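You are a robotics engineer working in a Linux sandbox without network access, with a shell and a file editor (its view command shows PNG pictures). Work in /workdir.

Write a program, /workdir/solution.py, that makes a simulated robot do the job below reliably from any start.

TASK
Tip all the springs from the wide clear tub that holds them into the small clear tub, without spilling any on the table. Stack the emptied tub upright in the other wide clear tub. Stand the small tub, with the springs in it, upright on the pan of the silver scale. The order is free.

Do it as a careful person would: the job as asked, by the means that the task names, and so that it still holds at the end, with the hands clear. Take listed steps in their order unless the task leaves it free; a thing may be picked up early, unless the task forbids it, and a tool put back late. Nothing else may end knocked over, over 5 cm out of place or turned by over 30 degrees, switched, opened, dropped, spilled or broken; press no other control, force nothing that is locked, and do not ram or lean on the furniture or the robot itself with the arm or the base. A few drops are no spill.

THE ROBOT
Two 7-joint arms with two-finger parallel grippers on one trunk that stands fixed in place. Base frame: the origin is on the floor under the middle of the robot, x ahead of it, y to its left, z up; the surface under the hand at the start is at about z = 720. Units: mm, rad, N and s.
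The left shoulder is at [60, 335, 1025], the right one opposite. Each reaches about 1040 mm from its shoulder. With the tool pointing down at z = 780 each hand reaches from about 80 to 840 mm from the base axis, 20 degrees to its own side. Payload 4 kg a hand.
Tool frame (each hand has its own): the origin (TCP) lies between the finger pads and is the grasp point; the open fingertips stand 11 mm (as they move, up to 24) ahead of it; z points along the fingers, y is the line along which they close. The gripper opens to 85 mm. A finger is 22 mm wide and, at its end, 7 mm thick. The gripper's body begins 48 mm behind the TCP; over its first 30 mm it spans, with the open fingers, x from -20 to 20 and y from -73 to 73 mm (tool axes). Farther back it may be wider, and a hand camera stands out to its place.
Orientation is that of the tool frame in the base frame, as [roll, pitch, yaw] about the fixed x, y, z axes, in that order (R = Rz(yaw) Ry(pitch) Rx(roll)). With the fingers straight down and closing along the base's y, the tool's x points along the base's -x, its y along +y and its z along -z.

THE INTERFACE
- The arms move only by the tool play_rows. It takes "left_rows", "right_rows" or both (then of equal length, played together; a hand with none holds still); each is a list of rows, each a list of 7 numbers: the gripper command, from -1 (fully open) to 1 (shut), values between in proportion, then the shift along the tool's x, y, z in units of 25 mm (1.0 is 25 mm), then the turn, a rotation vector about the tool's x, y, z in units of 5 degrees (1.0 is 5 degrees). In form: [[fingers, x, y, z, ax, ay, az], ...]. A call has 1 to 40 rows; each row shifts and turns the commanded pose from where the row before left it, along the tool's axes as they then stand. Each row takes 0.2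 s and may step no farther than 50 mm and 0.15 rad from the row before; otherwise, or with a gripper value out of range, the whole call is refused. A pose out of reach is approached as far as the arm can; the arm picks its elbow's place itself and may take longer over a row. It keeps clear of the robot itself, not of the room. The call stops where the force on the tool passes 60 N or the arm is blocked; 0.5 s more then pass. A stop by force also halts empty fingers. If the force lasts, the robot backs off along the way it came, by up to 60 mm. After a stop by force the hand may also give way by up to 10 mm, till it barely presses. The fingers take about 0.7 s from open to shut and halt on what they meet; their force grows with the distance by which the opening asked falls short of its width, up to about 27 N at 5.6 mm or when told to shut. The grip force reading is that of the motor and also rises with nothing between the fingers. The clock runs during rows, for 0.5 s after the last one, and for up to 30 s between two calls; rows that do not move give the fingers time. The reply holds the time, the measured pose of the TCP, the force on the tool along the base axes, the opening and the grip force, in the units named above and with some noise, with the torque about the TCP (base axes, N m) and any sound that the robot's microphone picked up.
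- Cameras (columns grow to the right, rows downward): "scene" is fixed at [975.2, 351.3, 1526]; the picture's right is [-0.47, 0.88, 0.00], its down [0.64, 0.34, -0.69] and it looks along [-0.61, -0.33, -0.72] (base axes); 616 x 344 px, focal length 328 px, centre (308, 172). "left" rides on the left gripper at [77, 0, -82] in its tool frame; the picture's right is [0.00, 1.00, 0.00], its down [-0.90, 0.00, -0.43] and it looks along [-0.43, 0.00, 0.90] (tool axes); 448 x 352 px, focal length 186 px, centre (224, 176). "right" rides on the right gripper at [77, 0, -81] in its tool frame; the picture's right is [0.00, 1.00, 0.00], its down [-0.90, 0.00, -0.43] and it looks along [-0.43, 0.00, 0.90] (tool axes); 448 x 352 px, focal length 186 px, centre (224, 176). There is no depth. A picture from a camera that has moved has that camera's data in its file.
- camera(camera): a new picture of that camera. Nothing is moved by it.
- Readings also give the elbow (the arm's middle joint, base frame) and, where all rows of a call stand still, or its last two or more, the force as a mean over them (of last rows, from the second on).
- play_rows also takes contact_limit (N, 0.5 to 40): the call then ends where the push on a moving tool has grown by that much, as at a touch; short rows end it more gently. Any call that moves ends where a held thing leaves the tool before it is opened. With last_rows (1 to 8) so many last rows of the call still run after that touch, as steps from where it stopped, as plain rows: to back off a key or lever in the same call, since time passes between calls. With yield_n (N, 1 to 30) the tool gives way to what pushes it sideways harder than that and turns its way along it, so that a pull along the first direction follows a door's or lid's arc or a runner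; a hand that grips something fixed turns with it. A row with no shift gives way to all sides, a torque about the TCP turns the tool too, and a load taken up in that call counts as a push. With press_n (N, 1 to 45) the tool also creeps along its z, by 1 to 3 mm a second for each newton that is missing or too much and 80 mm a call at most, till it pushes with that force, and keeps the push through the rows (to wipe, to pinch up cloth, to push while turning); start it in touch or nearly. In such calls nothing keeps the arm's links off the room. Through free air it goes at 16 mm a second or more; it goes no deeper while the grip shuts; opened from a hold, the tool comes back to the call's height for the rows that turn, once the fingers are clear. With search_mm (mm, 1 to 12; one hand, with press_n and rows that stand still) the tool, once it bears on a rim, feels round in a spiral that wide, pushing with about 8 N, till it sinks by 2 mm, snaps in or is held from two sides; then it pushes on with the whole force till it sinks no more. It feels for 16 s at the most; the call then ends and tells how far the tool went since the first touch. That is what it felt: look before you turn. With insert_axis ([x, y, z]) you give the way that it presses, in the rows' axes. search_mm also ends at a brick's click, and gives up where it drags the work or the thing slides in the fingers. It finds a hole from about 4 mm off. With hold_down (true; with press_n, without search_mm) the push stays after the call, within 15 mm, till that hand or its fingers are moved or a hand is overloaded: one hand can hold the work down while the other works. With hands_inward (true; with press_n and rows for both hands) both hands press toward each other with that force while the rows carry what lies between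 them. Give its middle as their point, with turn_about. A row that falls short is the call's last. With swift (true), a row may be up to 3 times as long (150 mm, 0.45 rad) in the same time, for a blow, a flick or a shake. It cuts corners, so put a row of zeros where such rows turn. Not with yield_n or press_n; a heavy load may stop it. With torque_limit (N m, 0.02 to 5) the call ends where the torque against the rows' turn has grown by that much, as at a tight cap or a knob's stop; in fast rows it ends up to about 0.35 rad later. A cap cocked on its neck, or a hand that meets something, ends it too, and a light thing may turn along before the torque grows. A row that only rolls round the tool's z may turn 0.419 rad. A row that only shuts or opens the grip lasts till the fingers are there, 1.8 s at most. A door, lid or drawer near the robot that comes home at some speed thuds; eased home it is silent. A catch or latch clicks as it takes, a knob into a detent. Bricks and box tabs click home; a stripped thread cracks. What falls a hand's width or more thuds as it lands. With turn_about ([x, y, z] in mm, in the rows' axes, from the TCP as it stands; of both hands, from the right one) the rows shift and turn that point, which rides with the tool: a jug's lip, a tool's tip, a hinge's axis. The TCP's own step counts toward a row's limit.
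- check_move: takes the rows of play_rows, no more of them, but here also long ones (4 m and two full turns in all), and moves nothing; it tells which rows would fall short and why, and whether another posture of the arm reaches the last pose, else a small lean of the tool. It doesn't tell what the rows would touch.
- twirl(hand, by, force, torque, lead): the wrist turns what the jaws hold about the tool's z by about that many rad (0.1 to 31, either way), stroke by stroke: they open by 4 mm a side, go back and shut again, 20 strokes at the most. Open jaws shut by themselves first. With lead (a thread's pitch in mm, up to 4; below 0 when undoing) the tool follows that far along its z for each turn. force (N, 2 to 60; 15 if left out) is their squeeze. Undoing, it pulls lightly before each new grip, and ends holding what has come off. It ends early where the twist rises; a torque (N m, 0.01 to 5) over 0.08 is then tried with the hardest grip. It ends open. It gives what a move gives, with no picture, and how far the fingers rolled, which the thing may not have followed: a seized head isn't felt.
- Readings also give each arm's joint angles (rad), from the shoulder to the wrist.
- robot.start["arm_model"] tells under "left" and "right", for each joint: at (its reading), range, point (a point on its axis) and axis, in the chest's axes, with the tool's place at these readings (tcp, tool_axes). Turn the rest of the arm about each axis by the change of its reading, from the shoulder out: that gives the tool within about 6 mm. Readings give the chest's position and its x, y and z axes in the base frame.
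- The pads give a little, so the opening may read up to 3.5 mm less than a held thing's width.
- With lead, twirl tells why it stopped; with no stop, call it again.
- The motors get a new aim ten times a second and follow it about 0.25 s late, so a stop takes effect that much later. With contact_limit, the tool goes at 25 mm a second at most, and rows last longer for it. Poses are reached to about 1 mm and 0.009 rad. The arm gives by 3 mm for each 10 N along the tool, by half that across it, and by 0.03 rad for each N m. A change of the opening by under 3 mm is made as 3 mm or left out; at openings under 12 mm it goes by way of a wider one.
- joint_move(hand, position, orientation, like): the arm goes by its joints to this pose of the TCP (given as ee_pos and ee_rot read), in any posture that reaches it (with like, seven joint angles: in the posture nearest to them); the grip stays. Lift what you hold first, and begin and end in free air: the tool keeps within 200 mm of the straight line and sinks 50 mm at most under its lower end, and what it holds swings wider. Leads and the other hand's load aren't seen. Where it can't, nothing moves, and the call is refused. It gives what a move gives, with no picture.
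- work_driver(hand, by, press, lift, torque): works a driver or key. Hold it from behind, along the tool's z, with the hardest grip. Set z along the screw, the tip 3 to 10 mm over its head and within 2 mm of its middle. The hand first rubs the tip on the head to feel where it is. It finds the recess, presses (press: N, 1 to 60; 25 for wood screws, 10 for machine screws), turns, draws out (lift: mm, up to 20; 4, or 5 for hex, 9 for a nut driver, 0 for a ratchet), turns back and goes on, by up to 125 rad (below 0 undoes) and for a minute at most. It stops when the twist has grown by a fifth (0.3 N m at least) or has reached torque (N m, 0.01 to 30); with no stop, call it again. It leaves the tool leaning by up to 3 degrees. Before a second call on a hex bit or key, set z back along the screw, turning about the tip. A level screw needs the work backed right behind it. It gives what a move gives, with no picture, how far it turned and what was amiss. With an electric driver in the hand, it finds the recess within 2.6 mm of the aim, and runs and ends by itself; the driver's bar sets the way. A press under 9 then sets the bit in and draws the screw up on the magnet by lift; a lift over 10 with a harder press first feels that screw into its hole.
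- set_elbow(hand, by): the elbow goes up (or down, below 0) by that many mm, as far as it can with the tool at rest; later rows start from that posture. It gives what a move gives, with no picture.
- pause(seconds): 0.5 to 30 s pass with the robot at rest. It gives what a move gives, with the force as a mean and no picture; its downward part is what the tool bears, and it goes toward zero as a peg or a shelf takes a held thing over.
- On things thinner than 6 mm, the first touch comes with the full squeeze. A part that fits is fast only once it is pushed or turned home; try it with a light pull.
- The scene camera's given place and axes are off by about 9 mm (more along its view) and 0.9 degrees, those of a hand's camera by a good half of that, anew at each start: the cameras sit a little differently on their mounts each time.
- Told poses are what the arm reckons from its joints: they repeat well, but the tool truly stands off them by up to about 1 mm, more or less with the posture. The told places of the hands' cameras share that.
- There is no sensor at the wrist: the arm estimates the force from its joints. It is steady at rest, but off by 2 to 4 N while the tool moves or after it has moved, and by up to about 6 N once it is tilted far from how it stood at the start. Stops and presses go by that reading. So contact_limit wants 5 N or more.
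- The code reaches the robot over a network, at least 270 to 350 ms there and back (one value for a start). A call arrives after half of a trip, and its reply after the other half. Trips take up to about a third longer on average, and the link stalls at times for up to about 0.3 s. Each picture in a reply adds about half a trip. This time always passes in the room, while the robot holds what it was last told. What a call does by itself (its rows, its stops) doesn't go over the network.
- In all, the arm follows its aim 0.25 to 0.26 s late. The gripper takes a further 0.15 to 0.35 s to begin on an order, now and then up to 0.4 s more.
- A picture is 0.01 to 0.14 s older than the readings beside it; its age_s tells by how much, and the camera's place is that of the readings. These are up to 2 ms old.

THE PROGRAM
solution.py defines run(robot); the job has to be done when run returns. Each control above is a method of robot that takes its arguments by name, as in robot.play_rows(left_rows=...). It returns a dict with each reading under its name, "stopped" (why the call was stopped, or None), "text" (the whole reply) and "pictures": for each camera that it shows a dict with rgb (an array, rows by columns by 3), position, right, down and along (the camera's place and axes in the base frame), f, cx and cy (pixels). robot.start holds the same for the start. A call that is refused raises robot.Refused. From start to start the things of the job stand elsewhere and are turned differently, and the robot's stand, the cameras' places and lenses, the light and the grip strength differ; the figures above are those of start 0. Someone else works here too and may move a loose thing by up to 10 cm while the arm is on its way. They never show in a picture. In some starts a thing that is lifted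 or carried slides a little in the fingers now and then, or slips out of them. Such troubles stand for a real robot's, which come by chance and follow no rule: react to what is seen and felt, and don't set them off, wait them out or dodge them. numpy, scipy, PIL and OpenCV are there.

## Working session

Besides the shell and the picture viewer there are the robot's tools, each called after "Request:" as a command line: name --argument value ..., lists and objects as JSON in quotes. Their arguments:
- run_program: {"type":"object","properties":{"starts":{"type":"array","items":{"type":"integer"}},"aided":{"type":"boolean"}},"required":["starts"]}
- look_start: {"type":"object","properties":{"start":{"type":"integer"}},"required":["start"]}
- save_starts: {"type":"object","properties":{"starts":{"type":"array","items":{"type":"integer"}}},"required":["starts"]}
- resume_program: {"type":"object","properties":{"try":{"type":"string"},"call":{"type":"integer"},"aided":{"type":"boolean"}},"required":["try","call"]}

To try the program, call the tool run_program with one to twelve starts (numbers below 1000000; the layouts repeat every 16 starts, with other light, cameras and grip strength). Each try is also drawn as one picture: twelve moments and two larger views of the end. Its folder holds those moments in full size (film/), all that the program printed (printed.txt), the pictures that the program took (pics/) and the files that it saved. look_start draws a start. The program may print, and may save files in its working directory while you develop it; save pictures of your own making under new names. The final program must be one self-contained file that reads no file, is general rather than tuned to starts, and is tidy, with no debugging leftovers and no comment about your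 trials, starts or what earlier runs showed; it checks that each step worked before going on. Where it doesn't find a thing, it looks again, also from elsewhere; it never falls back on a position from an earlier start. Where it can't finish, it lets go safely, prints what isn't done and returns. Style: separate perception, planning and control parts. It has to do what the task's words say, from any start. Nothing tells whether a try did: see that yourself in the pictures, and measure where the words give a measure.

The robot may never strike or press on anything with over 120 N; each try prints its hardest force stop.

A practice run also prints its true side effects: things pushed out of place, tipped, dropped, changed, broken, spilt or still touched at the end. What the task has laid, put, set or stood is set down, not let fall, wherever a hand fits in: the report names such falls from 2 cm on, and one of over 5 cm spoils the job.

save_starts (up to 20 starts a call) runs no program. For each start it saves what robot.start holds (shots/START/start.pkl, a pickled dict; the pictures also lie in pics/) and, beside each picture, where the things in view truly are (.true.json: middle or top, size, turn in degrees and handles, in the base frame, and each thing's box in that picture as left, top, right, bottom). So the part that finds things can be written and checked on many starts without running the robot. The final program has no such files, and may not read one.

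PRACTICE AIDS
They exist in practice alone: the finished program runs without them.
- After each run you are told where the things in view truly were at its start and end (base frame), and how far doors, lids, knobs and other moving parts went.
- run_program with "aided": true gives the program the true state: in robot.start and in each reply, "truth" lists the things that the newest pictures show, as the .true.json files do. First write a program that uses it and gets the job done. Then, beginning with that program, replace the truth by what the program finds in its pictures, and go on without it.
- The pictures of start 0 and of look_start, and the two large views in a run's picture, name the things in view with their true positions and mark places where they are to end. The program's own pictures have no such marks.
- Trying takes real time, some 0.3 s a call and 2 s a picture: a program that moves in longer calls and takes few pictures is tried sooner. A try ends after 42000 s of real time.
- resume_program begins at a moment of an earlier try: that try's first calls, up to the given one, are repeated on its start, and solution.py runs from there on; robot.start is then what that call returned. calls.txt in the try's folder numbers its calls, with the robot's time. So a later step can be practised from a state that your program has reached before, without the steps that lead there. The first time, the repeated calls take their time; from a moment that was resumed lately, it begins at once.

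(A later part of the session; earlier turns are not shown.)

Request:
run_program --starts '[4012,4013,4014,4015,4016,4017,4018,4019,4020,4021,4022,4023]'

```text
start 4012: the program ran to its end; ended at 231 s after 102 calls; force stops 0; side effects: none; picture: runs/042_start4012/film.png
truly, at the start (base frame, mm): clear spring tub middle [300.0, 230.0, 751.0], turned -96.0 degrees; small packing tub middle [430.0, -87.0, 748.0], turned -180.0 degrees; empty clear tub middle [618.0, -169.0, 751.0], turned 171.0 degrees; small scale pan top [740.0, 52.0, 738.0], turned -180.0 degrees; cord lock barrel middle [451.0, 197.0, 725.0], turned 165.0 degrees; finished cord lock middle [388.0, -235.0, 729.0], turned 108.0 degrees; finished cord lock middle [345.0, -235.0, 729.0], turned 62.0 degrees; finished cord lock middle [388.0, -275.0, 729.0], turned 77.0 degrees; green parts tray middle [345.0, -255.0, 737.0], turned -178.0 degrees; cord lock barrel middle [494.0, 239.0, 725.0], turned -123.0 degrees; finished cord lock middle [345.0, -275.0, 729.0], turned 107.0 degrees; finished cord lock middle [302.0, -235.0, 729.0], turned -113.0 degrees; cord lock barrel middle [513.0, 254.0, 725.0], turned -46.0 degrees; finished cord lock middle [302.0, -275.0, 729.0], turned -107.0 degrees; cord lock barrel middle [340.0, 70.0, 725.0], turned -180.0 degrees; cord lock barrel middle [533.0, 253.0, 725.0], turned 14.0 degrees
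truly, at the end (base frame, mm): clear spring tub middle [618.0, -169.0, 775.0], turned -145.0 degrees; small packing tub middle [738.0, 51.0, 766.0], turned 174.0 degrees; empty clear tub middle [619.0, -169.0, 751.0], turned 170.0 degrees; small scale pan top [740.0, 52.0, 738.0], turned 180.0 degrees; small scale middle [740.0, 70.0, 729.0], turned 180.0 degrees; cord lock plunger middle [594.0, 35.0, 723.0], turned 155.0 degrees; small scale tare button middle [685.0, 156.0, 739.0], slid to -0.0 (shut 0.0, open 2.0); cord lock plunger middle [594.0, 84.0, 723.0], turned -132.0 degrees; cord lock plunger middle [548.0, 37.0, 723.0], turned -136.0 degrees; cord lock plunger middle [553.0, 76.0, 723.0], turned -8.0 degrees; cord lock plunger middle [551.0, 111.0, 723.0], turned -67.0 degrees; cord lock plunger middle [538.0, 92.0, 723.0], turned 8.0 degrees; cord lock plunger middle [503.0, 50.0, 723.0], turned 111.0 degrees; cord lock plunger middle [519.0, 110.0, 723.0], turned -127.0 degrees; cord lock barrel middle [649.0, 288.0, 735.0], turned 15.0 degrees; cord lock barrel middle [640.0, 306.0, 735.0], turned 144.0 degrees
truly, parts that move: small scale tare button slides from 0 (shut) to 2 (open) mm: -0 at the start, -0 to -0 on the way, -0 at the end; cord lock button slides from 0 (shut) to 5 (open) mm: -0 at the start, -0 to -0 on the way, -0 at the end
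Done.

start 4013: the program ran to its end; ended at 236 s after 102 calls; force stops 0; side effects: none; picture: runs/042_start4013/film.png
truly, at the start (base frame, mm): clear spring tub middle [255.0, 147.0, 751.0], turned -18.0 degrees; small packing tub middle [380.0, -188.0, 748.0], turned 180.0 degrees; empty clear tub middle [551.0, -266.0, 751.0], turned 1.0 degrees; small scale pan top [690.0, -48.0, 738.0], turned 180.0 degrees; finished cord lock middle [338.0, -335.0, 729.0], turned 108.0 degrees; finished cord lock middle [295.0, -335.0, 729.0], turned 62.0 degrees; finished cord lock middle [338.0, -375.0, 729.0], turned 77.0 degrees; green parts tray middle [295.0, -355.0, 737.0], turned -178.0 degrees; finished cord lock middle [295.0, -375.0, 729.0], turned 107.0 degrees; finished cord lock middle [251.0, -335.0, 729.0], turned -113.0 degrees; cord lock barrel middle [363.0, -98.0, 725.0], turned -85.0 degrees; finished cord lock middle [251.0, -375.0, 729.0], turned -107.0 degrees; cord lock barrel middle [330.0, -106.0, 725.0], turned -5.0 degrees; cord lock barrel middle [297.0, -111.0, 725.0], turned -145.0 degrees; finished cord lock middle [460.0, -425.0, 725.0], turned -70.0 degrees; finished cord lock middle [515.0, -400.0, 725.0], turned 25.0 degrees
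truly, at the end (base frame, mm): clear spring tub middle [550.0, -266.0, 778.0], turned -79.0 degrees; small packing tub middle [690.0, -49.0, 766.0], turned 178.0 degrees; empty clear tub middle [550.0, -266.0, 751.0], turned 2.0 degrees; small scale pan top [690.0, -48.0, 738.0], turned 180.0 degrees; small scale middle [690.0, -30.0, 729.0], turned 180.0 degrees; small scale tare button middle [635.0, 56.0, 739.0], slid to -0.0 (shut 0.0, open 2.0); cord lock plunger middle [544.0, -65.0, 723.0], turned 155.0 degrees; cord lock plunger middle [544.0, -16.0, 723.0], turned -133.0 degrees; cord lock plunger middle [503.0, -25.0, 723.0], turned -8.0 degrees; cord lock plunger middle [498.0, -63.0, 723.0], turned -136.0 degrees; cord lock plunger middle [501.0, 11.0, 723.0], turned -67.0 degrees; cord lock plunger middle [488.0, -8.0, 723.0], turned 8.0 degrees; cord lock plunger middle [453.0, -50.0, 723.0], turned 111.0 degrees; cord lock plunger middle [469.0, 10.0, 723.0], turned -127.0 degrees; cord lock barrel middle [483.0, 153.0, 725.0], turned 14.0 degrees; cord lock barrel middle [548.0, 197.0, 734.0], turned -65.0 degrees
truly, parts that move: small scale tare button slides from 0 (shut) to 2 (open) mm: -0 at the start, -0 to -0 on the way, -0 at the end; cord lock button slides from 0 (shut) to 5 (open) mm: -0 at the start, -0 to -0 on the way, -0 at the end
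Done.

start 4014: the program ran to its end; ended at 266 s after 123 calls; force stops 0; side effects: none; picture: runs/042_start4014/film.png
truly, at the start (base frame, mm): clear spring tub middle [320.0, 218.0, 751.0], turned -28.0 degrees; small packing tub middle [430.0, -138.0, 748.0], turned 180.0 degrees; empty clear tub middle [654.0, -200.0, 751.0], turned -157.0 degrees; small scale pan top [740.0, 2.0, 738.0], turned 180.0 degrees; finished cord lock middle [388.0, -285.0, 729.0], turned 108.0 degrees; finished cord lock middle [388.0, -325.0, 729.0], turned 77.0 degrees; finished cord lock middle [510.0, -375.0, 725.0], turned -70.0 degrees; finished cord lock middle [565.0, -350.0, 725.0], turned 25.0 degrees; finished cord lock middle [345.0, -285.0, 729.0], turned 62.0 degrees; green parts tray middle [345.0, -305.0, 737.0], turned -178.0 degrees; cord lock barrel middle [451.0, 147.0, 725.0], turned 165.0 degrees; finished cord lock middle [345.0, -325.0, 729.0], turned 107.0 degrees; cord lock plunger middle [466.0, 174.0, 723.0], turned 16.0 degrees; cord lock plunger middle [479.0, 155.0, 723.0], turned 98.0 degrees; cord lock plunger middle [479.0, 136.0, 723.0], turned -40.0 degrees; cord lock plunger middle [480.0, 176.0, 723.0], turned -19.0 degrees
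truly, at the end (base frame, mm): clear spring tub middle [655.0, -199.0, 775.0], turned -89.0 degrees; small packing tub middle [739.0, 1.0, 766.0], turned -176.0 degrees; empty clear tub middle [655.0, -199.0, 751.0], turned -157.0 degrees; small scale pan top [740.0, 2.0, 738.0], turned 180.0 degrees; small scale middle [740.0, 20.0, 729.0], turned 180.0 degrees; cord lock plunger middle [594.0, -15.0, 723.0], turned 155.0 degrees; small scale tare button middle [685.0, 106.0, 739.0], slid to -0.0 (shut 0.0, open 2.0); cord lock plunger middle [594.0, 34.0, 723.0], turned -133.0 degrees; cord lock plunger middle [548.0, -13.0, 723.0], turned -136.0 degrees; cord lock plunger middle [553.0, 25.0, 723.0], turned -8.0 degrees; cord lock plunger middle [551.0, 61.0, 723.0], turned -67.0 degrees; cord lock plunger middle [538.0, 42.0, 723.0], turned 8.0 degrees; cord lock plunger middle [503.0, 0.0, 723.0], turned 111.0 degrees; cord lock plunger middle [519.0, 60.0, 723.0], turned -127.0 degrees; cord lock barrel middle [649.0, 238.0, 735.0], turned 15.0 degrees; cord lock barrel middle [633.0, 236.0, 725.0], turned -163.0 degrees
truly, parts that move: cord lock button slides from 0 (shut) to 5 (open) mm: -0 at the start, -0 to -0 on the way, -0 at the end; small scale tare button slides from 0 (shut) to 2 (open) mm: -0 at the start, -0 to -0 on the way, -0 at the end
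Done.

start 4015: the program ran to its end; ended at 265 s after 123 calls; force stops 0; side effects: none; picture: runs/042_start4015/film.png
truly, at the start (base frame, mm): clear spring tub middle [322.0, 160.0, 751.0], turned -84.0 degrees; small packing tub middle [430.0, -138.0, 748.0], turned 180.0 degrees; empty clear tub middle [568.0, -141.0, 751.0], turned 93.0 degrees; small scale pan top [740.0, 2.0, 738.0], turned 180.0 degrees; finished cord lock middle [388.0, -285.0, 729.0], turned 108.0 degrees; finished cord lock middle [388.0, -325.0, 729.0], turned 77.0 degrees; finished cord lock middle [510.0, -375.0, 725.0], turned -70.0 degrees; finished cord lock middle [565.0, -350.0, 725.0], turned 25.0 degrees; cord lock barrel middle [451.0, 147.0, 725.0], turned 165.0 degrees; finished cord lock middle [345.0, -285.0, 729.0], turned 62.0 degrees; green parts tray middle [345.0, -305.0, 737.0], turned -178.0 degrees; cord lock plunger middle [479.0, 155.0, 723.0], turned 98.0 degrees; cord lock plunger middle [466.0, 174.0, 723.0], turned 16.0 degrees; finished cord lock middle [345.0, -325.0, 729.0], turned 107.0 degrees; cord lock barrel middle [494.0, 189.0, 725.0], turned -124.0 degrees; cord lock plunger middle [509.0, 162.0, 724.0], turned 152.0 degrees
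truly, at the end (base frame, mm): clear spring tub middle [568.0, -141.0, 775.0], turned -109.0 degrees; small packing tub middle [737.0, 0.0, 766.0], turned 178.0 degrees; empty clear tub middle [568.0, -140.0, 751.0], turned 94.0 degrees; small scale pan top [740.0, 2.0, 738.0], turned 180.0 degrees; small scale middle [740.0, 20.0, 729.0], turned 180.0 degrees; cord lock plunger middle [594.0, -15.0, 723.0], turned 155.0 degrees; small scale tare button middle [685.0, 106.0, 739.0], slid to -0.0 (shut 0.0, open 2.0); cord lock plunger middle [594.0, 34.0, 723.0], turned -133.0 degrees; cord lock plunger middle [548.0, -13.0, 723.0], turned -136.0 degrees; cord lock plunger middle [553.0, 25.0, 723.0], turned -8.0 degrees; cord lock plunger middle [551.0, 61.0, 723.0], turned -67.0 degrees; cord lock plunger middle [538.0, 42.0, 723.0], turned 8.0 degrees; cord lock plunger middle [503.0, 0.0, 723.0], turned 111.0 degrees; cord lock plunger middle [519.0, 60.0, 723.0], turned -127.0 degrees; cord lock barrel middle [649.0, 238.0, 735.0], turned 15.0 degrees; cord lock barrel middle [633.0, 236.0, 725.0], turned -163.0 degrees
truly, parts that move: small scale tare button slides from 0 (shut) to 2 (open) mm: -0 at the start, -0 to -0 on the way, -0 at the end; cord lock button slides from 0 (shut) to 5 (open) mm: -0 at the start, -0 to -0 on the way, -0 at the end
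Done.

start 4016: the program ran to its end; ended at 233 s after 102 calls; force stops 0; side effects: none; picture: runs/042_start4016/film.png
truly, at the start (base frame, mm): clear spring tub middle [258.0, 248.0, 751.0], turned 78.0 degrees; small packing tub middle [380.0, -88.0, 748.0], turned 180.0 degrees; empty clear tub middle [580.0, -167.0, 751.0], turned -41.0 degrees; small scale pan top [690.0, 52.0, 738.0], turned 180.0 degrees; cord lock barrel middle [401.0, 197.0, 725.0], turned 165.0 degrees; cord lock barrel middle [444.0, 239.0, 725.0], turned -124.0 degrees; cord lock barrel middle [463.0, 254.0, 725.0], turned -46.0 degrees; cord lock barrel middle [483.0, 253.0, 725.0], turned 14.0 degrees; cord lock barrel middle [502.0, 326.0, 750.0], turned 127.0 degrees; cord lock barrel middle [495.0, 287.0, 731.0], turned 115.0 degrees; cord lock barrel middle [521.0, 329.0, 752.0], turned -160.0 degrees; cord lock barrel middle [475.0, 286.0, 725.0], turned -37.0 degrees; cord lock barrel middle [514.0, 304.0, 737.0], turned -25.0 degrees; cord lock barrel middle [363.0, 2.0, 725.0], turned -85.0 degrees; cord lock barrel middle [465.0, 293.0, 725.0], turned -26.0 degrees; cord lock barrel middle [541.0, 320.0, 748.0], turned -30.0 degrees
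truly, at the end (base frame, mm): clear spring tub middle [581.0, -167.0, 775.0], turned 26.0 degrees; small packing tub middle [689.0, 52.0, 766.0], turned 175.0 degrees; empty clear tub middle [581.0, -167.0, 751.0], turned -41.0 degrees; small scale pan top [690.0, 52.0, 738.0], turned 180.0 degrees; small scale middle [690.0, 70.0, 729.0], turned 180.0 degrees; cord lock plunger middle [544.0, 35.0, 723.0], turned 155.0 degrees; small scale tare button middle [635.0, 156.0, 739.0], slid to -0.0 (shut 0.0, open 2.0); cord lock plunger middle [544.0, 84.0, 723.0], turned -133.0 degrees; cord lock plunger middle [498.0, 37.0, 723.0], turned -136.0 degrees; cord lock plunger middle [503.0, 75.0, 723.0], turned -8.0 degrees; cord lock plunger middle [501.0, 111.0, 723.0], turned -67.0 degrees; cord lock plunger middle [488.0, 92.0, 723.0], turned 8.0 degrees; cord lock plunger middle [453.0, 50.0, 723.0], turned 111.0 degrees; cord lock plunger middle [469.0, 110.0, 723.0], turned -127.0 degrees; cord lock barrel middle [599.0, 288.0, 735.0], turned 15.0 degrees; cord lock barrel middle [583.0, 286.0, 725.0], turned -163.0 degrees
truly, parts that move: small scale tare button slides from 0 (shut) to 2 (open) mm: -0 at the start, -0 to -0 on the way, -0 at the end; cord lock button slides from 0 (shut) to 5 (open) mm: -0 at the start, -0 to -0 on the way, -0 at the end
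Done.

start 4017: the program ran to its end; ended at 234 s after 102 calls; force stops 0; side effects: none; picture: runs/042_start4017/film.png
truly, at the start (base frame, mm): clear spring tub middle [320.0, 210.0, 751.0], turned -179.0 degrees; small packing tub middle [430.0, -88.0, 748.0], turned 180.0 degrees; empty clear tub middle [636.0, -139.0, 751.0], turned -172.0 degrees; small scale pan top [740.0, 52.0, 738.0], turned 180.0 degrees; finished cord lock middle [388.0, -235.0, 729.0], turned 108.0 degrees; finished cord lock middle [345.0, -235.0, 729.0], turned 62.0 degrees; finished cord lock middle [388.0, -275.0, 729.0], turned 77.0 degrees; green parts tray middle [345.0, -255.0, 737.0], turned -178.0 degrees; finished cord lock middle [345.0, -275.0, 729.0], turned 107.0 degrees; finished cord lock middle [301.0, -235.0, 729.0], turned -113.0 degrees; cord lock barrel middle [451.0, 197.0, 725.0], turned 165.0 degrees; finished cord lock middle [301.0, -275.0, 729.0], turned -107.0 degrees; cord lock barrel middle [413.0, 2.0, 725.0], turned -85.0 degrees; cord lock barrel middle [340.0, 70.0, 725.0], turned 180.0 degrees; cord lock barrel middle [380.0, -6.0, 725.0], turned -5.0 degrees; cord lock barrel middle [494.0, 239.0, 725.0], turned -124.0 degrees
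truly, at the end (base frame, mm): clear spring tub middle [635.0, -139.0, 777.0], turned 137.0 degrees; small packing tub middle [736.0, 51.0, 766.0], turned 175.0 degrees; empty clear tub middle [635.0, -139.0, 751.0], turned -172.0 degrees; small scale pan top [740.0, 52.0, 738.0], turned 180.0 degrees; small scale middle [740.0, 70.0, 729.0], turned 180.0 degrees; cord lock plunger middle [594.0, 35.0, 723.0], turned 155.0 degrees; small scale tare button middle [685.0, 156.0, 739.0], slid to -0.0 (shut 0.0, open 2.0); cord lock plunger middle [594.0, 84.0, 723.0], turned -133.0 degrees; cord lock plunger middle [548.0, 37.0, 723.0], turned -136.0 degrees; cord lock plunger middle [553.0, 75.0, 723.0], turned -8.0 degrees; cord lock plunger middle [551.0, 111.0, 723.0], turned -67.0 degrees; cord lock plunger middle [538.0, 92.0, 723.0], turned 8.0 degrees; cord lock plunger middle [503.0, 50.0, 723.0], turned 111.0 degrees; cord lock plunger middle [519.0, 110.0, 723.0], turned -127.0 degrees; cord lock barrel middle [649.0, 288.0, 735.0], turned 15.0 degrees; cord lock barrel middle [413.0, 2.0, 725.0], turned -85.0 degrees
truly, parts that move: small scale tare button slides from 0 (shut) to 2 (open) mm: -0 at the start, -0 to -0 on the way, -0 at the end; cord lock button slides from 0 (shut) to 5 (open) mm: -0 at the start, -0 to -0 on the way, -0 at the end
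Done.

start 4018: the program ran to its end; ended at 275 s after 123 calls; force stops 0; side effects: none; picture: runs/042_start4018/film.png
truly, at the start (base frame, mm): clear spring tub middle [343.0, 214.0, 751.0], turned 180.0 degrees; small packing tub middle [430.0, -88.0, 748.0], turned 180.0 degrees; empty clear tub middle [627.0, -170.0, 751.0], turned -95.0 degrees; small scale pan top [740.0, 52.0, 738.0], turned 180.0 degrees; finished cord lock middle [388.0, -275.0, 729.0], turned 77.0 degrees; finished cord lock middle [510.0, -325.0, 725.0], turned -70.0 degrees; finished cord lock middle [388.0, -235.0, 729.0], turned 108.0 degrees; green parts tray middle [345.0, -255.0, 737.0], turned -178.0 degrees; finished cord lock middle [345.0, -275.0, 729.0], turned 107.0 degrees; finished cord lock middle [565.0, -300.0, 725.0], turned 25.0 degrees; finished cord lock middle [345.0, -235.0, 729.0], turned 62.0 degrees; red parts tray middle [340.0, -390.0, 737.0], turned 177.0 degrees; finished cord lock middle [301.0, -275.0, 729.0], turned -107.0 degrees; finished cord lock middle [301.0, -235.0, 729.0], turned -113.0 degrees; cord lock button middle [291.0, -272.0, 729.0], slid to -0.0 (shut 0.0, open 5.0); finished cord lock middle [622.0, -335.0, 725.0], turned 70.0 degrees
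truly, at the end (base frame, mm): clear spring tub middle [626.0, -170.0, 775.0], turned 130.0 degrees; small packing tub middle [738.0, 51.0, 766.0], turned 172.0 degrees; empty clear tub middle [627.0, -170.0, 751.0], turned -95.0 degrees; small scale pan top [740.0, 52.0, 738.0], turned 180.0 degrees; small scale middle [740.0, 70.0, 729.0], turned 180.0 degrees; cord lock plunger middle [594.0, 35.0, 723.0], turned 155.0 degrees; small scale tare button middle [685.0, 156.0, 739.0], slid to -0.0 (shut 0.0, open 2.0); cord lock plunger middle [594.0, 84.0, 723.0], turned -133.0 degrees; cord lock plunger middle [548.0, 37.0, 723.0], turned -136.0 degrees; cord lock plunger middle [553.0, 75.0, 723.0], turned -8.0 degrees; cord lock plunger middle [551.0, 111.0, 723.0], turned -67.0 degrees; cord lock plunger middle [538.0, 92.0, 723.0], turned 8.0 degrees; cord lock plunger middle [503.0, 50.0, 723.0], turned 111.0 degrees; cord lock plunger middle [519.0, 110.0, 723.0], turned -127.0 degrees; cord lock barrel middle [649.0, 288.0, 735.0], turned 15.0 degrees; cord lock barrel middle [633.0, 286.0, 725.0], turned -163.0 degrees
truly, parts that move: cord lock button slides from 0 (shut) to 5 (open) mm: -0 at the start, -0 to -0 on the way, -0 at the end; small scale tare button slides from 0 (shut) to 2 (open) mm: -0 at the start, -0 to -0 on the way, -0 at the end
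Done.

start 4019: the program ran to its end; ended at 265 s after 123 calls; force stops 0; side effects: none; picture: runs/042_start4019/film.png
truly, at the start (base frame, mm): clear spring tub middle [323.0, 194.0, 751.0], turned -69.0 degrees; small packing tub middle [430.0, -87.0, 748.0], turned -180.0 degrees; empty clear tub middle [612.0, -180.0, 751.0], turned -102.0 degrees; small scale pan top [740.0, 52.0, 738.0], turned 180.0 degrees; finished cord lock middle [388.0, -235.0, 729.0], turned 108.0 degrees; finished cord lock middle [345.0, -235.0, 729.0], turned 62.0 degrees; finished cord lock middle [388.0, -275.0, 729.0], turned 77.0 degrees; green parts tray middle [345.0, -255.0, 737.0], turned -178.0 degrees; finished cord lock middle [345.0, -275.0, 729.0], turned 107.0 degrees; finished cord lock middle [302.0, -235.0, 729.0], turned -113.0 degrees; cord lock barrel middle [451.0, 197.0, 725.0], turned 165.0 degrees; finished cord lock middle [302.0, -275.0, 729.0], turned -107.0 degrees; cord lock barrel middle [494.0, 239.0, 725.0], turned -123.0 degrees; cord lock barrel middle [340.0, 70.0, 725.0], turned -180.0 degrees; finished cord lock middle [510.0, -325.0, 725.0], turned -70.0 degrees; cord lock barrel middle [513.0, 254.0, 725.0], turned -46.0 degrees
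truly, at the end (base frame, mm): clear spring tub middle [612.0, -180.0, 775.0], turned -126.0 degrees; small packing tub middle [737.0, 51.0, 766.0], turned 172.0 degrees; empty clear tub middle [611.0, -180.0, 751.0], turned -103.0 degrees; small scale pan top [740.0, 52.0, 738.0], turned -180.0 degrees; small scale middle [740.0, 70.0, 729.0], turned -180.0 degrees; cord lock plunger middle [594.0, 35.0, 723.0], turned 155.0 degrees; small scale tare button middle [685.0, 156.0, 739.0], slid to -0.0 (shut 0.0, open 2.0); cord lock plunger middle [594.0, 84.0, 723.0], turned -132.0 degrees; cord lock plunger middle [548.0, 37.0, 723.0], turned -136.0 degrees; cord lock plunger middle [553.0, 76.0, 723.0], turned -8.0 degrees; cord lock plunger middle [551.0, 111.0, 723.0], turned -67.0 degrees; cord lock plunger middle [538.0, 92.0, 723.0], turned 8.0 degrees; cord lock plunger middle [503.0, 50.0, 723.0], turned 111.0 degrees; cord lock plunger middle [519.0, 110.0, 723.0], turned -127.0 degrees; cord lock barrel middle [649.0, 288.0, 735.0], turned 15.0 degrees; cord lock barrel middle [633.0, 286.0, 725.0], turned -163.0 degrees
truly, parts that move: small scale tare button slides from 0 (shut) to 2 (open) mm: -0 at the start, -0 to -0 on the way, -0 at the end; cord lock button slides from 0 (shut) to 5 (open) mm: -0 at the start, -0 to -0 on the way, -0 at the end
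Done.

start 4020: the program ran to its end; ended at 229 s after 102 calls; force stops 0; side effects: none; picture: runs/042_start4020/film.png
truly, at the start (base frame, mm): clear spring tub middle [316.0, 236.0, 751.0], turned 68.0 degrees; small packing tub middle [430.0, -88.0, 748.0], turned 180.0 degrees; empty clear tub middle [664.0, -131.0, 751.0], turned -2.0 degrees; small scale pan top [740.0, 52.0, 738.0], turned 180.0 degrees; cord lock barrel middle [451.0, 197.0, 725.0], turned 165.0 degrees; cord lock barrel middle [494.0, 239.0, 725.0], turned -124.0 degrees; cord lock barrel middle [513.0, 254.0, 725.0], turned -46.0 degrees; cord lock barrel middle [533.0, 253.0, 725.0], turned 14.0 degrees; cord lock barrel middle [552.0, 326.0, 750.0], turned 127.0 degrees; cord lock barrel middle [340.0, 70.0, 725.0], turned 180.0 degrees; cord lock barrel middle [545.0, 287.0, 731.0], turned 115.0 degrees; cord lock barrel middle [515.0, 293.0, 725.0], turned -26.0 degrees; cord lock barrel middle [525.0, 286.0, 725.0], turned -37.0 degrees; cord lock barrel middle [524.0, 325.0, 735.0], turned 101.0 degrees; cord lock barrel middle [571.0, 329.0, 752.0], turned -160.0 degrees; cord lock barrel middle [482.0, 326.0, 725.0], turned 17.0 degrees
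truly, at the end (base frame, mm): clear spring tub middle [665.0, -131.0, 775.0], turned 21.0 degrees; small packing tub middle [736.0, 51.0, 766.0], turned 176.0 degrees; empty clear tub middle [665.0, -131.0, 751.0], turned -1.0 degrees; small scale pan top [740.0, 52.0, 738.0], turned 180.0 degrees; small scale middle [740.0, 70.0, 729.0], turned 180.0 degrees; cord lock plunger middle [594.0, 35.0, 723.0], turned 155.0 degrees; small scale tare button middle [685.0, 156.0, 739.0], slid to -0.0 (shut 0.0, open 2.0); cord lock plunger middle [594.0, 84.0, 723.0], turned -133.0 degrees; cord lock plunger middle [548.0, 37.0, 723.0], turned -136.0 degrees; cord lock plunger middle [553.0, 75.0, 723.0], turned -8.0 degrees; cord lock plunger middle [551.0, 111.0, 723.0], turned -67.0 degrees; cord lock plunger middle [538.0, 92.0, 723.0], turned 8.0 degrees; cord lock plunger middle [503.0, 50.0, 723.0], turned 111.0 degrees; cord lock plunger middle [519.0, 110.0, 723.0], turned -127.0 degrees; cord lock barrel middle [649.0, 288.0, 735.0], turned 15.0 degrees; cord lock barrel middle [633.0, 286.0, 725.0], turned -163.0 degrees
truly, parts that move: small scale tare button slides from 0 (shut) to 2 (open) mm: -0 at the start, -0 to -0 on the way, -0 at the end; cord lock button slides from 0 (shut) to 5 (open) mm: -0 at the start, -0 to -0 on the way, -0 at the end
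Done.

start 4021: the program ran to its end; ended at 245 s after 102 calls; force stops 0; side effects: none; picture: runs/042_start4021/film.png
truly, at the start (base frame, mm): clear spring tub middle [310.0, 106.0, 751.0], turned -73.0 degrees; small packing tub middle [430.0, -187.0, 748.0], turned -180.0 degrees; empty clear tub middle [578.0, -298.0, 751.0], turned 175.0 degrees; small scale pan top [740.0, -48.0, 738.0], turned 180.0 degrees; cord lock barrel middle [451.0, 97.0, 725.0], turned 165.0 degrees; cord lock barrel middle [494.0, 139.0, 725.0], turned -123.0 degrees; cord lock barrel middle [513.0, 154.0, 725.0], turned -46.0 degrees; cord lock barrel middle [533.0, 153.0, 725.0], turned 14.0 degrees; cord lock barrel middle [552.0, 226.0, 750.0], turned 127.0 degrees; cord lock barrel middle [545.0, 187.0, 731.0], turned 115.0 degrees; cord lock barrel middle [525.0, 186.0, 725.0], turned -37.0 degrees; cord lock barrel middle [515.0, 194.0, 725.0], turned -26.0 degrees; cord lock barrel middle [571.0, 229.0, 752.0], turned -160.0 degrees; cord lock barrel middle [524.0, 225.0, 735.0], turned 101.0 degrees; cord lock barrel middle [564.0, 204.0, 737.0], turned -25.0 degrees; cord lock barrel middle [340.0, -30.0, 725.0], turned -180.0 degrees
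truly, at the end (base frame, mm): clear spring tub middle [577.0, -298.0, 775.0], turned -140.0 degrees; small packing tub middle [739.0, -49.0, 766.0], turned -180.0 degrees; empty clear tub middle [577.0, -298.0, 751.0], turned 175.0 degrees; small scale pan top [740.0, -48.0, 738.0], turned 180.0 degrees; small scale middle [740.0, -30.0, 729.0], turned 180.0 degrees; small scale tare button middle [685.0, 56.0, 739.0], slid to -0.0 (shut 0.0, open 2.0); cord lock plunger middle [594.0, -65.0, 723.0], turned 155.0 degrees; cord lock plunger middle [594.0, -16.0, 723.0], turned -132.0 degrees; cord lock plunger middle [553.0, -24.0, 723.0], turned -8.0 degrees; cord lock plunger middle [548.0, -63.0, 723.0], turned -136.0 degrees; cord lock plunger middle [551.0, 11.0, 723.0], turned -67.0 degrees; cord lock plunger middle [538.0, -8.0, 723.0], turned 8.0 degrees; cord lock plunger middle [503.0, -50.0, 723.0], turned 111.0 degrees; cord lock plunger middle [519.0, 10.0, 723.0], turned -127.0 degrees; cord lock barrel middle [649.0, 188.0, 735.0], turned 15.0 degrees; cord lock barrel middle [633.0, 186.0, 725.0], turned -163.0 degrees
truly, parts that move: small scale tare button slides from 0 (shut) to 2 (open) mm: -0 at the start, -0 to -0 on the way, -0 at the end; cord lock button slides from 0 (shut) to 5 (open) mm: -0 at the start, -0 to -0 on the way, -0 at the end
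Done.

start 4022: the program ran to its end; ended at 231 s after 102 calls; force stops 0; side effects: none; picture: runs/042_start4022/film.png
truly, at the start (base frame, mm): clear spring tub middle [361.0, 208.0, 751.0], turned 122.0 degrees; small packing tub middle [480.0, -138.0, 748.0], turned 180.0 degrees; empty clear tub middle [736.0, -204.0, 751.0], turned 162.0 degrees; small scale pan top [790.0, 2.0, 738.0], turned 180.0 degrees; cord lock barrel middle [501.0, 147.0, 725.0], turned 165.0 degrees; cord lock barrel middle [544.0, 189.0, 725.0], turned -124.0 degrees; cord lock barrel middle [390.0, 20.0, 725.0], turned 180.0 degrees; cord lock barrel middle [563.0, 204.0, 725.0], turned -46.0 degrees; cord lock barrel middle [350.0, 20.0, 725.0], turned 180.0 degrees; cord lock barrel middle [583.0, 203.0, 725.0], turned 14.0 degrees; cord lock barrel middle [602.0, 276.0, 750.0], turned 127.0 degrees; cord lock barrel middle [532.0, 276.0, 725.0], turned 17.0 degrees; cord lock barrel middle [565.0, 243.0, 725.0], turned -26.0 degrees; cord lock barrel middle [574.0, 275.0, 735.0], turned 101.0 degrees; cord lock barrel middle [575.0, 236.0, 725.0], turned -37.0 degrees; cord lock barrel middle [595.0, 237.0, 731.0], turned 115.0 degrees
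truly, at the end (base frame, mm): clear spring tub middle [736.0, -205.0, 775.0], turned 72.0 degrees; small packing tub middle [786.0, 0.0, 766.0], turned 179.0 degrees; empty clear tub middle [736.0, -204.0, 751.0], turned 162.0 degrees; small scale pan top [790.0, 2.0, 738.0], turned 180.0 degrees; small scale middle [790.0, 20.0, 729.0], turned 180.0 degrees; cord lock plunger middle [644.0, -15.0, 723.0], turned 155.0 degrees; small scale tare button middle [735.0, 106.0, 739.0], slid to -0.0 (shut 0.0, open 2.0); cord lock plunger middle [644.0, 34.0, 723.0], turned -133.0 degrees; cord lock plunger middle [598.0, -13.0, 723.0], turned -136.0 degrees; cord lock plunger middle [603.0, 25.0, 723.0], turned -8.0 degrees; cord lock plunger middle [601.0, 61.0, 723.0], turned -67.0 degrees; cord lock plunger middle [588.0, 42.0, 723.0], turned 8.0 degrees; cord lock plunger middle [553.0, 0.0, 723.0], turned 111.0 degrees; cord lock plunger middle [569.0, 60.0, 723.0], turned -127.0 degrees; cord lock barrel middle [699.0, 238.0, 735.0], turned 15.0 degrees; cord lock barrel middle [683.0, 236.0, 725.0], turned -163.0 degrees
truly, parts that move: small scale tare button slides from 0 (shut) to 2 (open) mm: -0 at the start, -0 to -0 on the way, -0 at the end; cord lock button slides from 0 (shut) to 5 (open) mm: -0 at the start, -0 to -0 on the way, -0 at the end
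Done.

start 4023: the program ran to its end; ended at 244 s after 102 calls; force stops 0; side effects: none; picture: runs/042_start4023/film.png
truly, at the start (base frame, mm): clear spring tub middle [299.0, 191.0, 751.0], turned 4.0 degrees; small packing tub middle [430.0, -138.0, 748.0], turned 180.0 degrees; empty clear tub middle [566.0, -133.0, 751.0], turned -2.0 degrees; small scale pan top [740.0, 2.0, 738.0], turned 180.0 degrees; cord lock barrel middle [340.0, 20.0, 725.0], turned 180.0 degrees; finished cord lock middle [388.0, -285.0, 729.0], turned 108.0 degrees; finished cord lock middle [345.0, -285.0, 729.0], turned 62.0 degrees; green parts tray middle [345.0, -305.0, 737.0], turned -178.0 degrees; cord lock barrel middle [300.0, 20.0, 725.0], turned 180.0 degrees; finished cord lock middle [388.0, -325.0, 729.0], turned 77.0 degrees; cord lock barrel middle [451.0, 147.0, 725.0], turned 165.0 degrees; finished cord lock middle [345.0, -325.0, 729.0], turned 107.0 degrees; finished cord lock middle [301.0, -285.0, 729.0], turned -113.0 degrees; cord lock barrel middle [339.0, -26.0, 725.0], turned 93.0 degrees; finished cord lock middle [301.0, -325.0, 729.0], turned -107.0 degrees; cord lock barrel middle [380.0, -56.0, 725.0], turned -5.0 degrees
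truly, at the end (base frame, mm): clear spring tub middle [565.0, -135.0, 775.0], turned -3.0 degrees; small packing tub middle [738.0, 1.0, 766.0], turned 179.0 degrees; empty clear tub middle [565.0, -135.0, 751.0], turned -3.0 degrees; small scale pan top [740.0, 2.0, 738.0], turned 180.0 degrees; small scale middle [740.0, 20.0, 729.0], turned 180.0 degrees; cord lock plunger middle [594.0, -15.0, 723.0], turned 155.0 degrees; small scale tare button middle [685.0, 106.0, 739.0], slid to -0.0 (shut 0.0, open 2.0); cord lock plunger middle [594.0, 34.0, 723.0], turned -133.0 degrees; cord lock plunger middle [548.0, -13.0, 723.0], turned -136.0 degrees; cord lock plunger middle [553.0, 25.0, 723.0], turned -8.0 degrees; cord lock plunger middle [551.0, 61.0, 723.0], turned -67.0 degrees; cord lock plunger middle [538.0, 42.0, 723.0], turned 8.0 degrees; cord lock plunger middle [503.0, 0.0, 723.0], turned 111.0 degrees; cord lock plunger middle [519.0, 60.0, 723.0], turned -127.0 degrees; cord lock barrel middle [649.0, 238.0, 735.0], turned 15.0 degrees; cord lock barrel middle [633.0, 236.0, 725.0], turned -163.0 degrees
truly, parts that move: small scale tare button slides from 0 (shut) to 2 (open) mm: -0 at the start, -0 to -0 on the way, -0 at the end; cord lock button slides from 0 (shut) to 5 (open) mm: -0 at the start, -0 to -0 on the way, -0 at the end
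Done.
```

```bash
cd /workdir && md5sum solution.py dev/final_042.py && wc -l solution.py && ls runs | tail -14 && cat dev/fin.py && python3 dev/fin.py runs/042*
```

```text
8b276dcc6b5b715f96e426610f8a094f  solution.py
8b276dcc6b5b715f96e426610f8a094f  dev/final_042.py
1251 solution.py
041_start4007
041_start4008
042_start4012
042_start4013
042_start4014
042_start4015
042_start4016
042_start4017
042_start4018
042_start4019
042_start4020
042_start4021
042_start4022
042_start4023
import sys,glob,cv2,numpy as np
ims=[]
for run in sys.argv[1:]:
    p=sorted(glob.glob(run+'/pics/*right.png'))
    for k in (-9,-1):
        im=cv2.imread(p[k])[:270,30:420].copy(); cv2.putText(im,run[-4:],(2,14),0,.5,(0,0,255)); ims.append(im)
while len(ims)%4: ims.append(ims[0]*0)
cv2.imwrite('/tmp/m.png',np.vstack([np.hstack(ims[i:i+4]) for i in range(0,len(ims),4)]))
```

View /tmp/m.png

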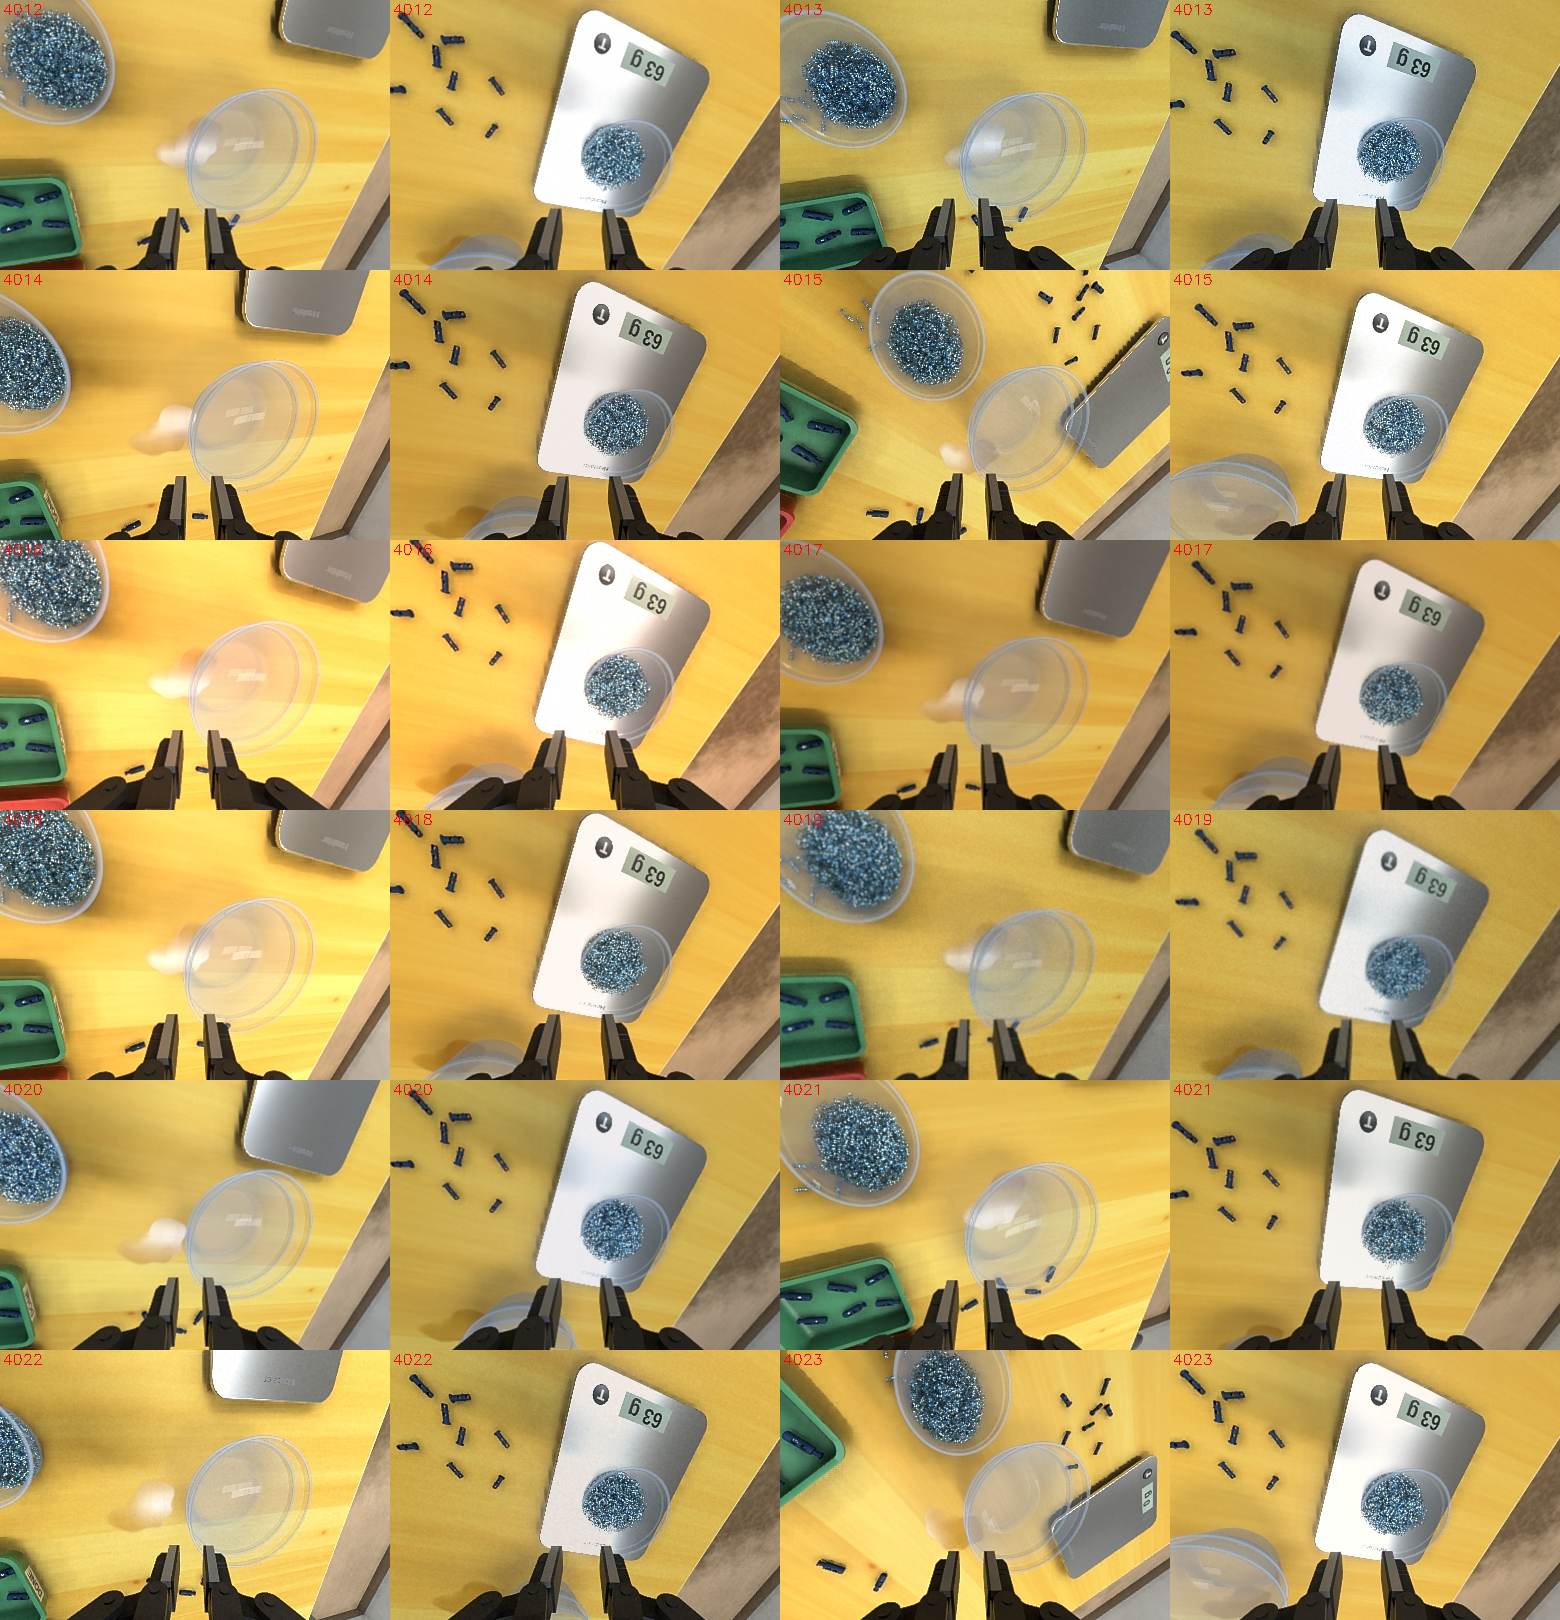

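```bash
cd /workdir && cat > /tmp/f2.py <<'E'
import sys,glob,cv2,numpy as np
ims=[]
for run in sorted(glob.glob('runs/042*')):
    p=sorted(glob.glob(run+'/pics/*right.png'))
    im=cv2.imread(p[-8]).copy(); cv2.putText(im,run[-4:],(2,14),0,.5,(0,0,255)); ims.append(im)
cv2.imwrite('/tmp/m2.png',np.vstack([np.hstack(ims[i:i+3]) for i in range(0,len(ims),3)]))
E
python3 /tmp/f2.py; for r in runs/042*; do echo $r $(tail -n 3 $r/printed.txt | tr '\n' '|'); done; grep -nE "open\(|truth|imwrite|pickle|np\.load|np\.save" solution.py
```

```text
runs/042_start4012 Done.|
runs/042_start4013 Done.|
runs/042_start4014 Done.|
runs/042_start4015 Done.|
runs/042_start4016 Done.|
runs/042_start4017 Done.|
runs/042_start4018 Done.|
runs/042_start4019 Done.|
runs/042_start4020 Done.|
runs/042_start4021 Done.|
runs/042_start4022 Done.|
runs/042_start4023 Done.|
```

View /tmp/m2.png

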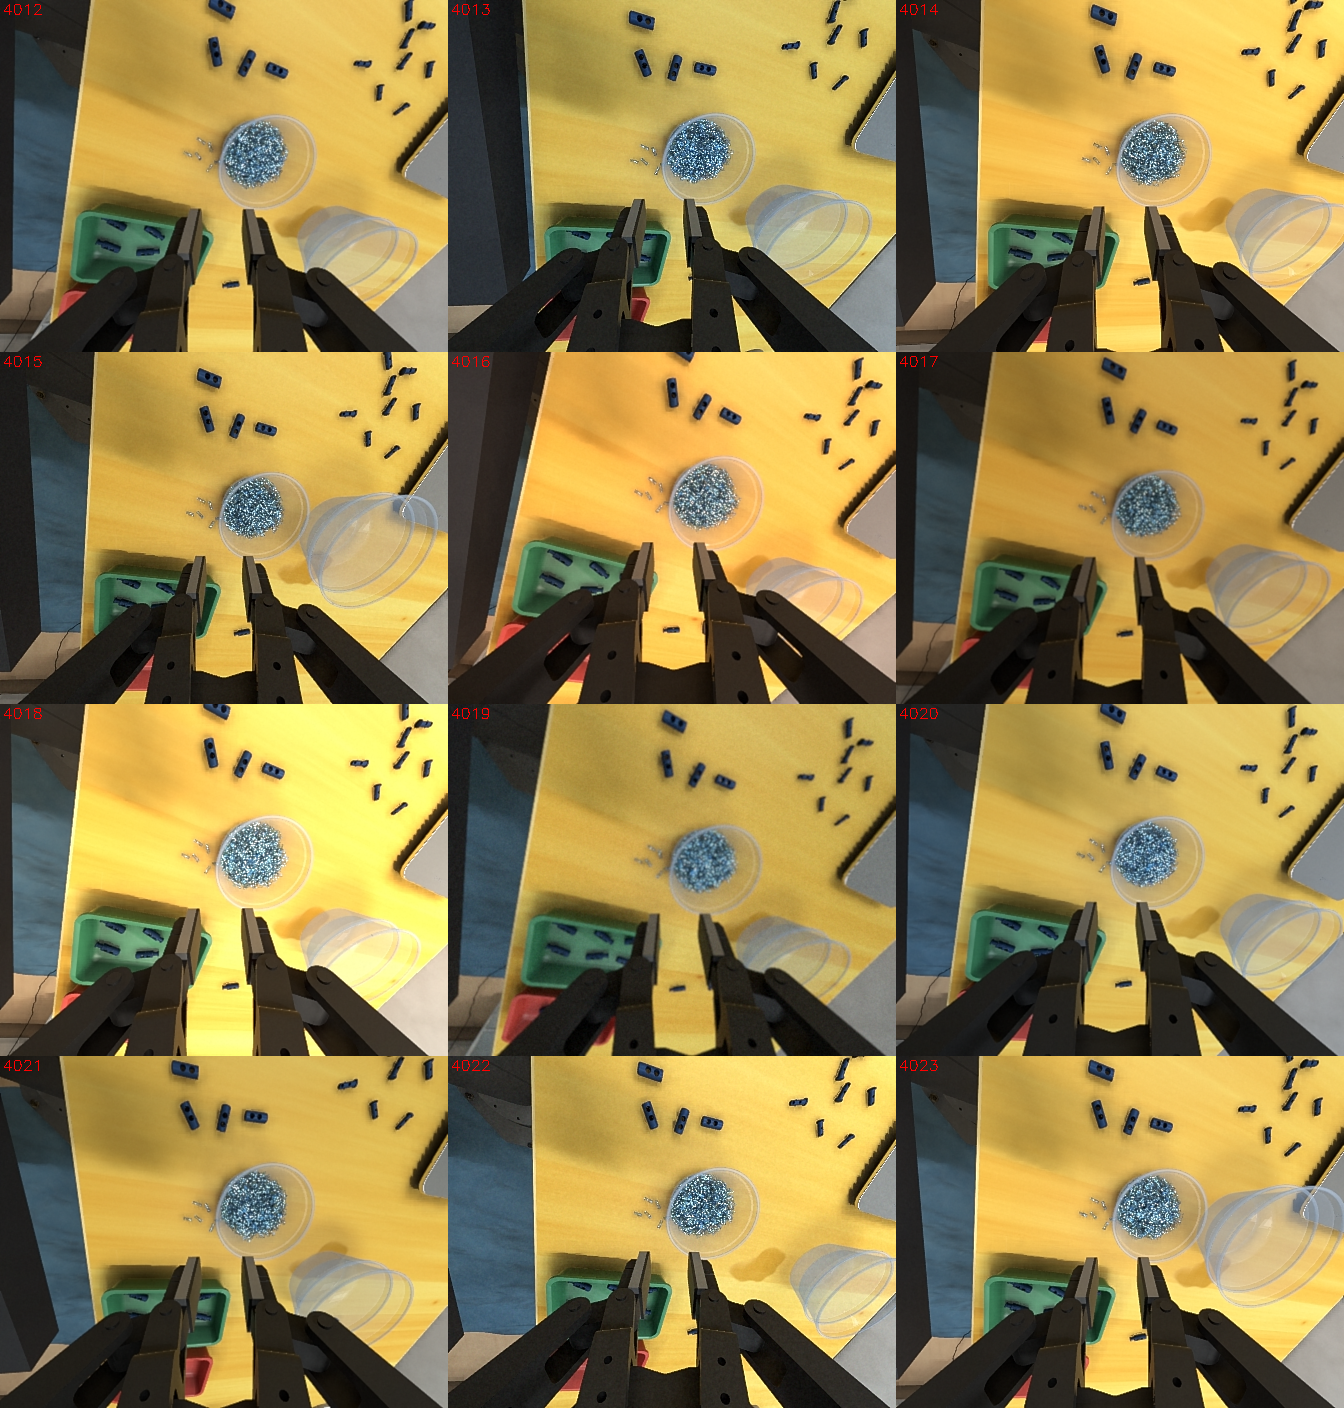

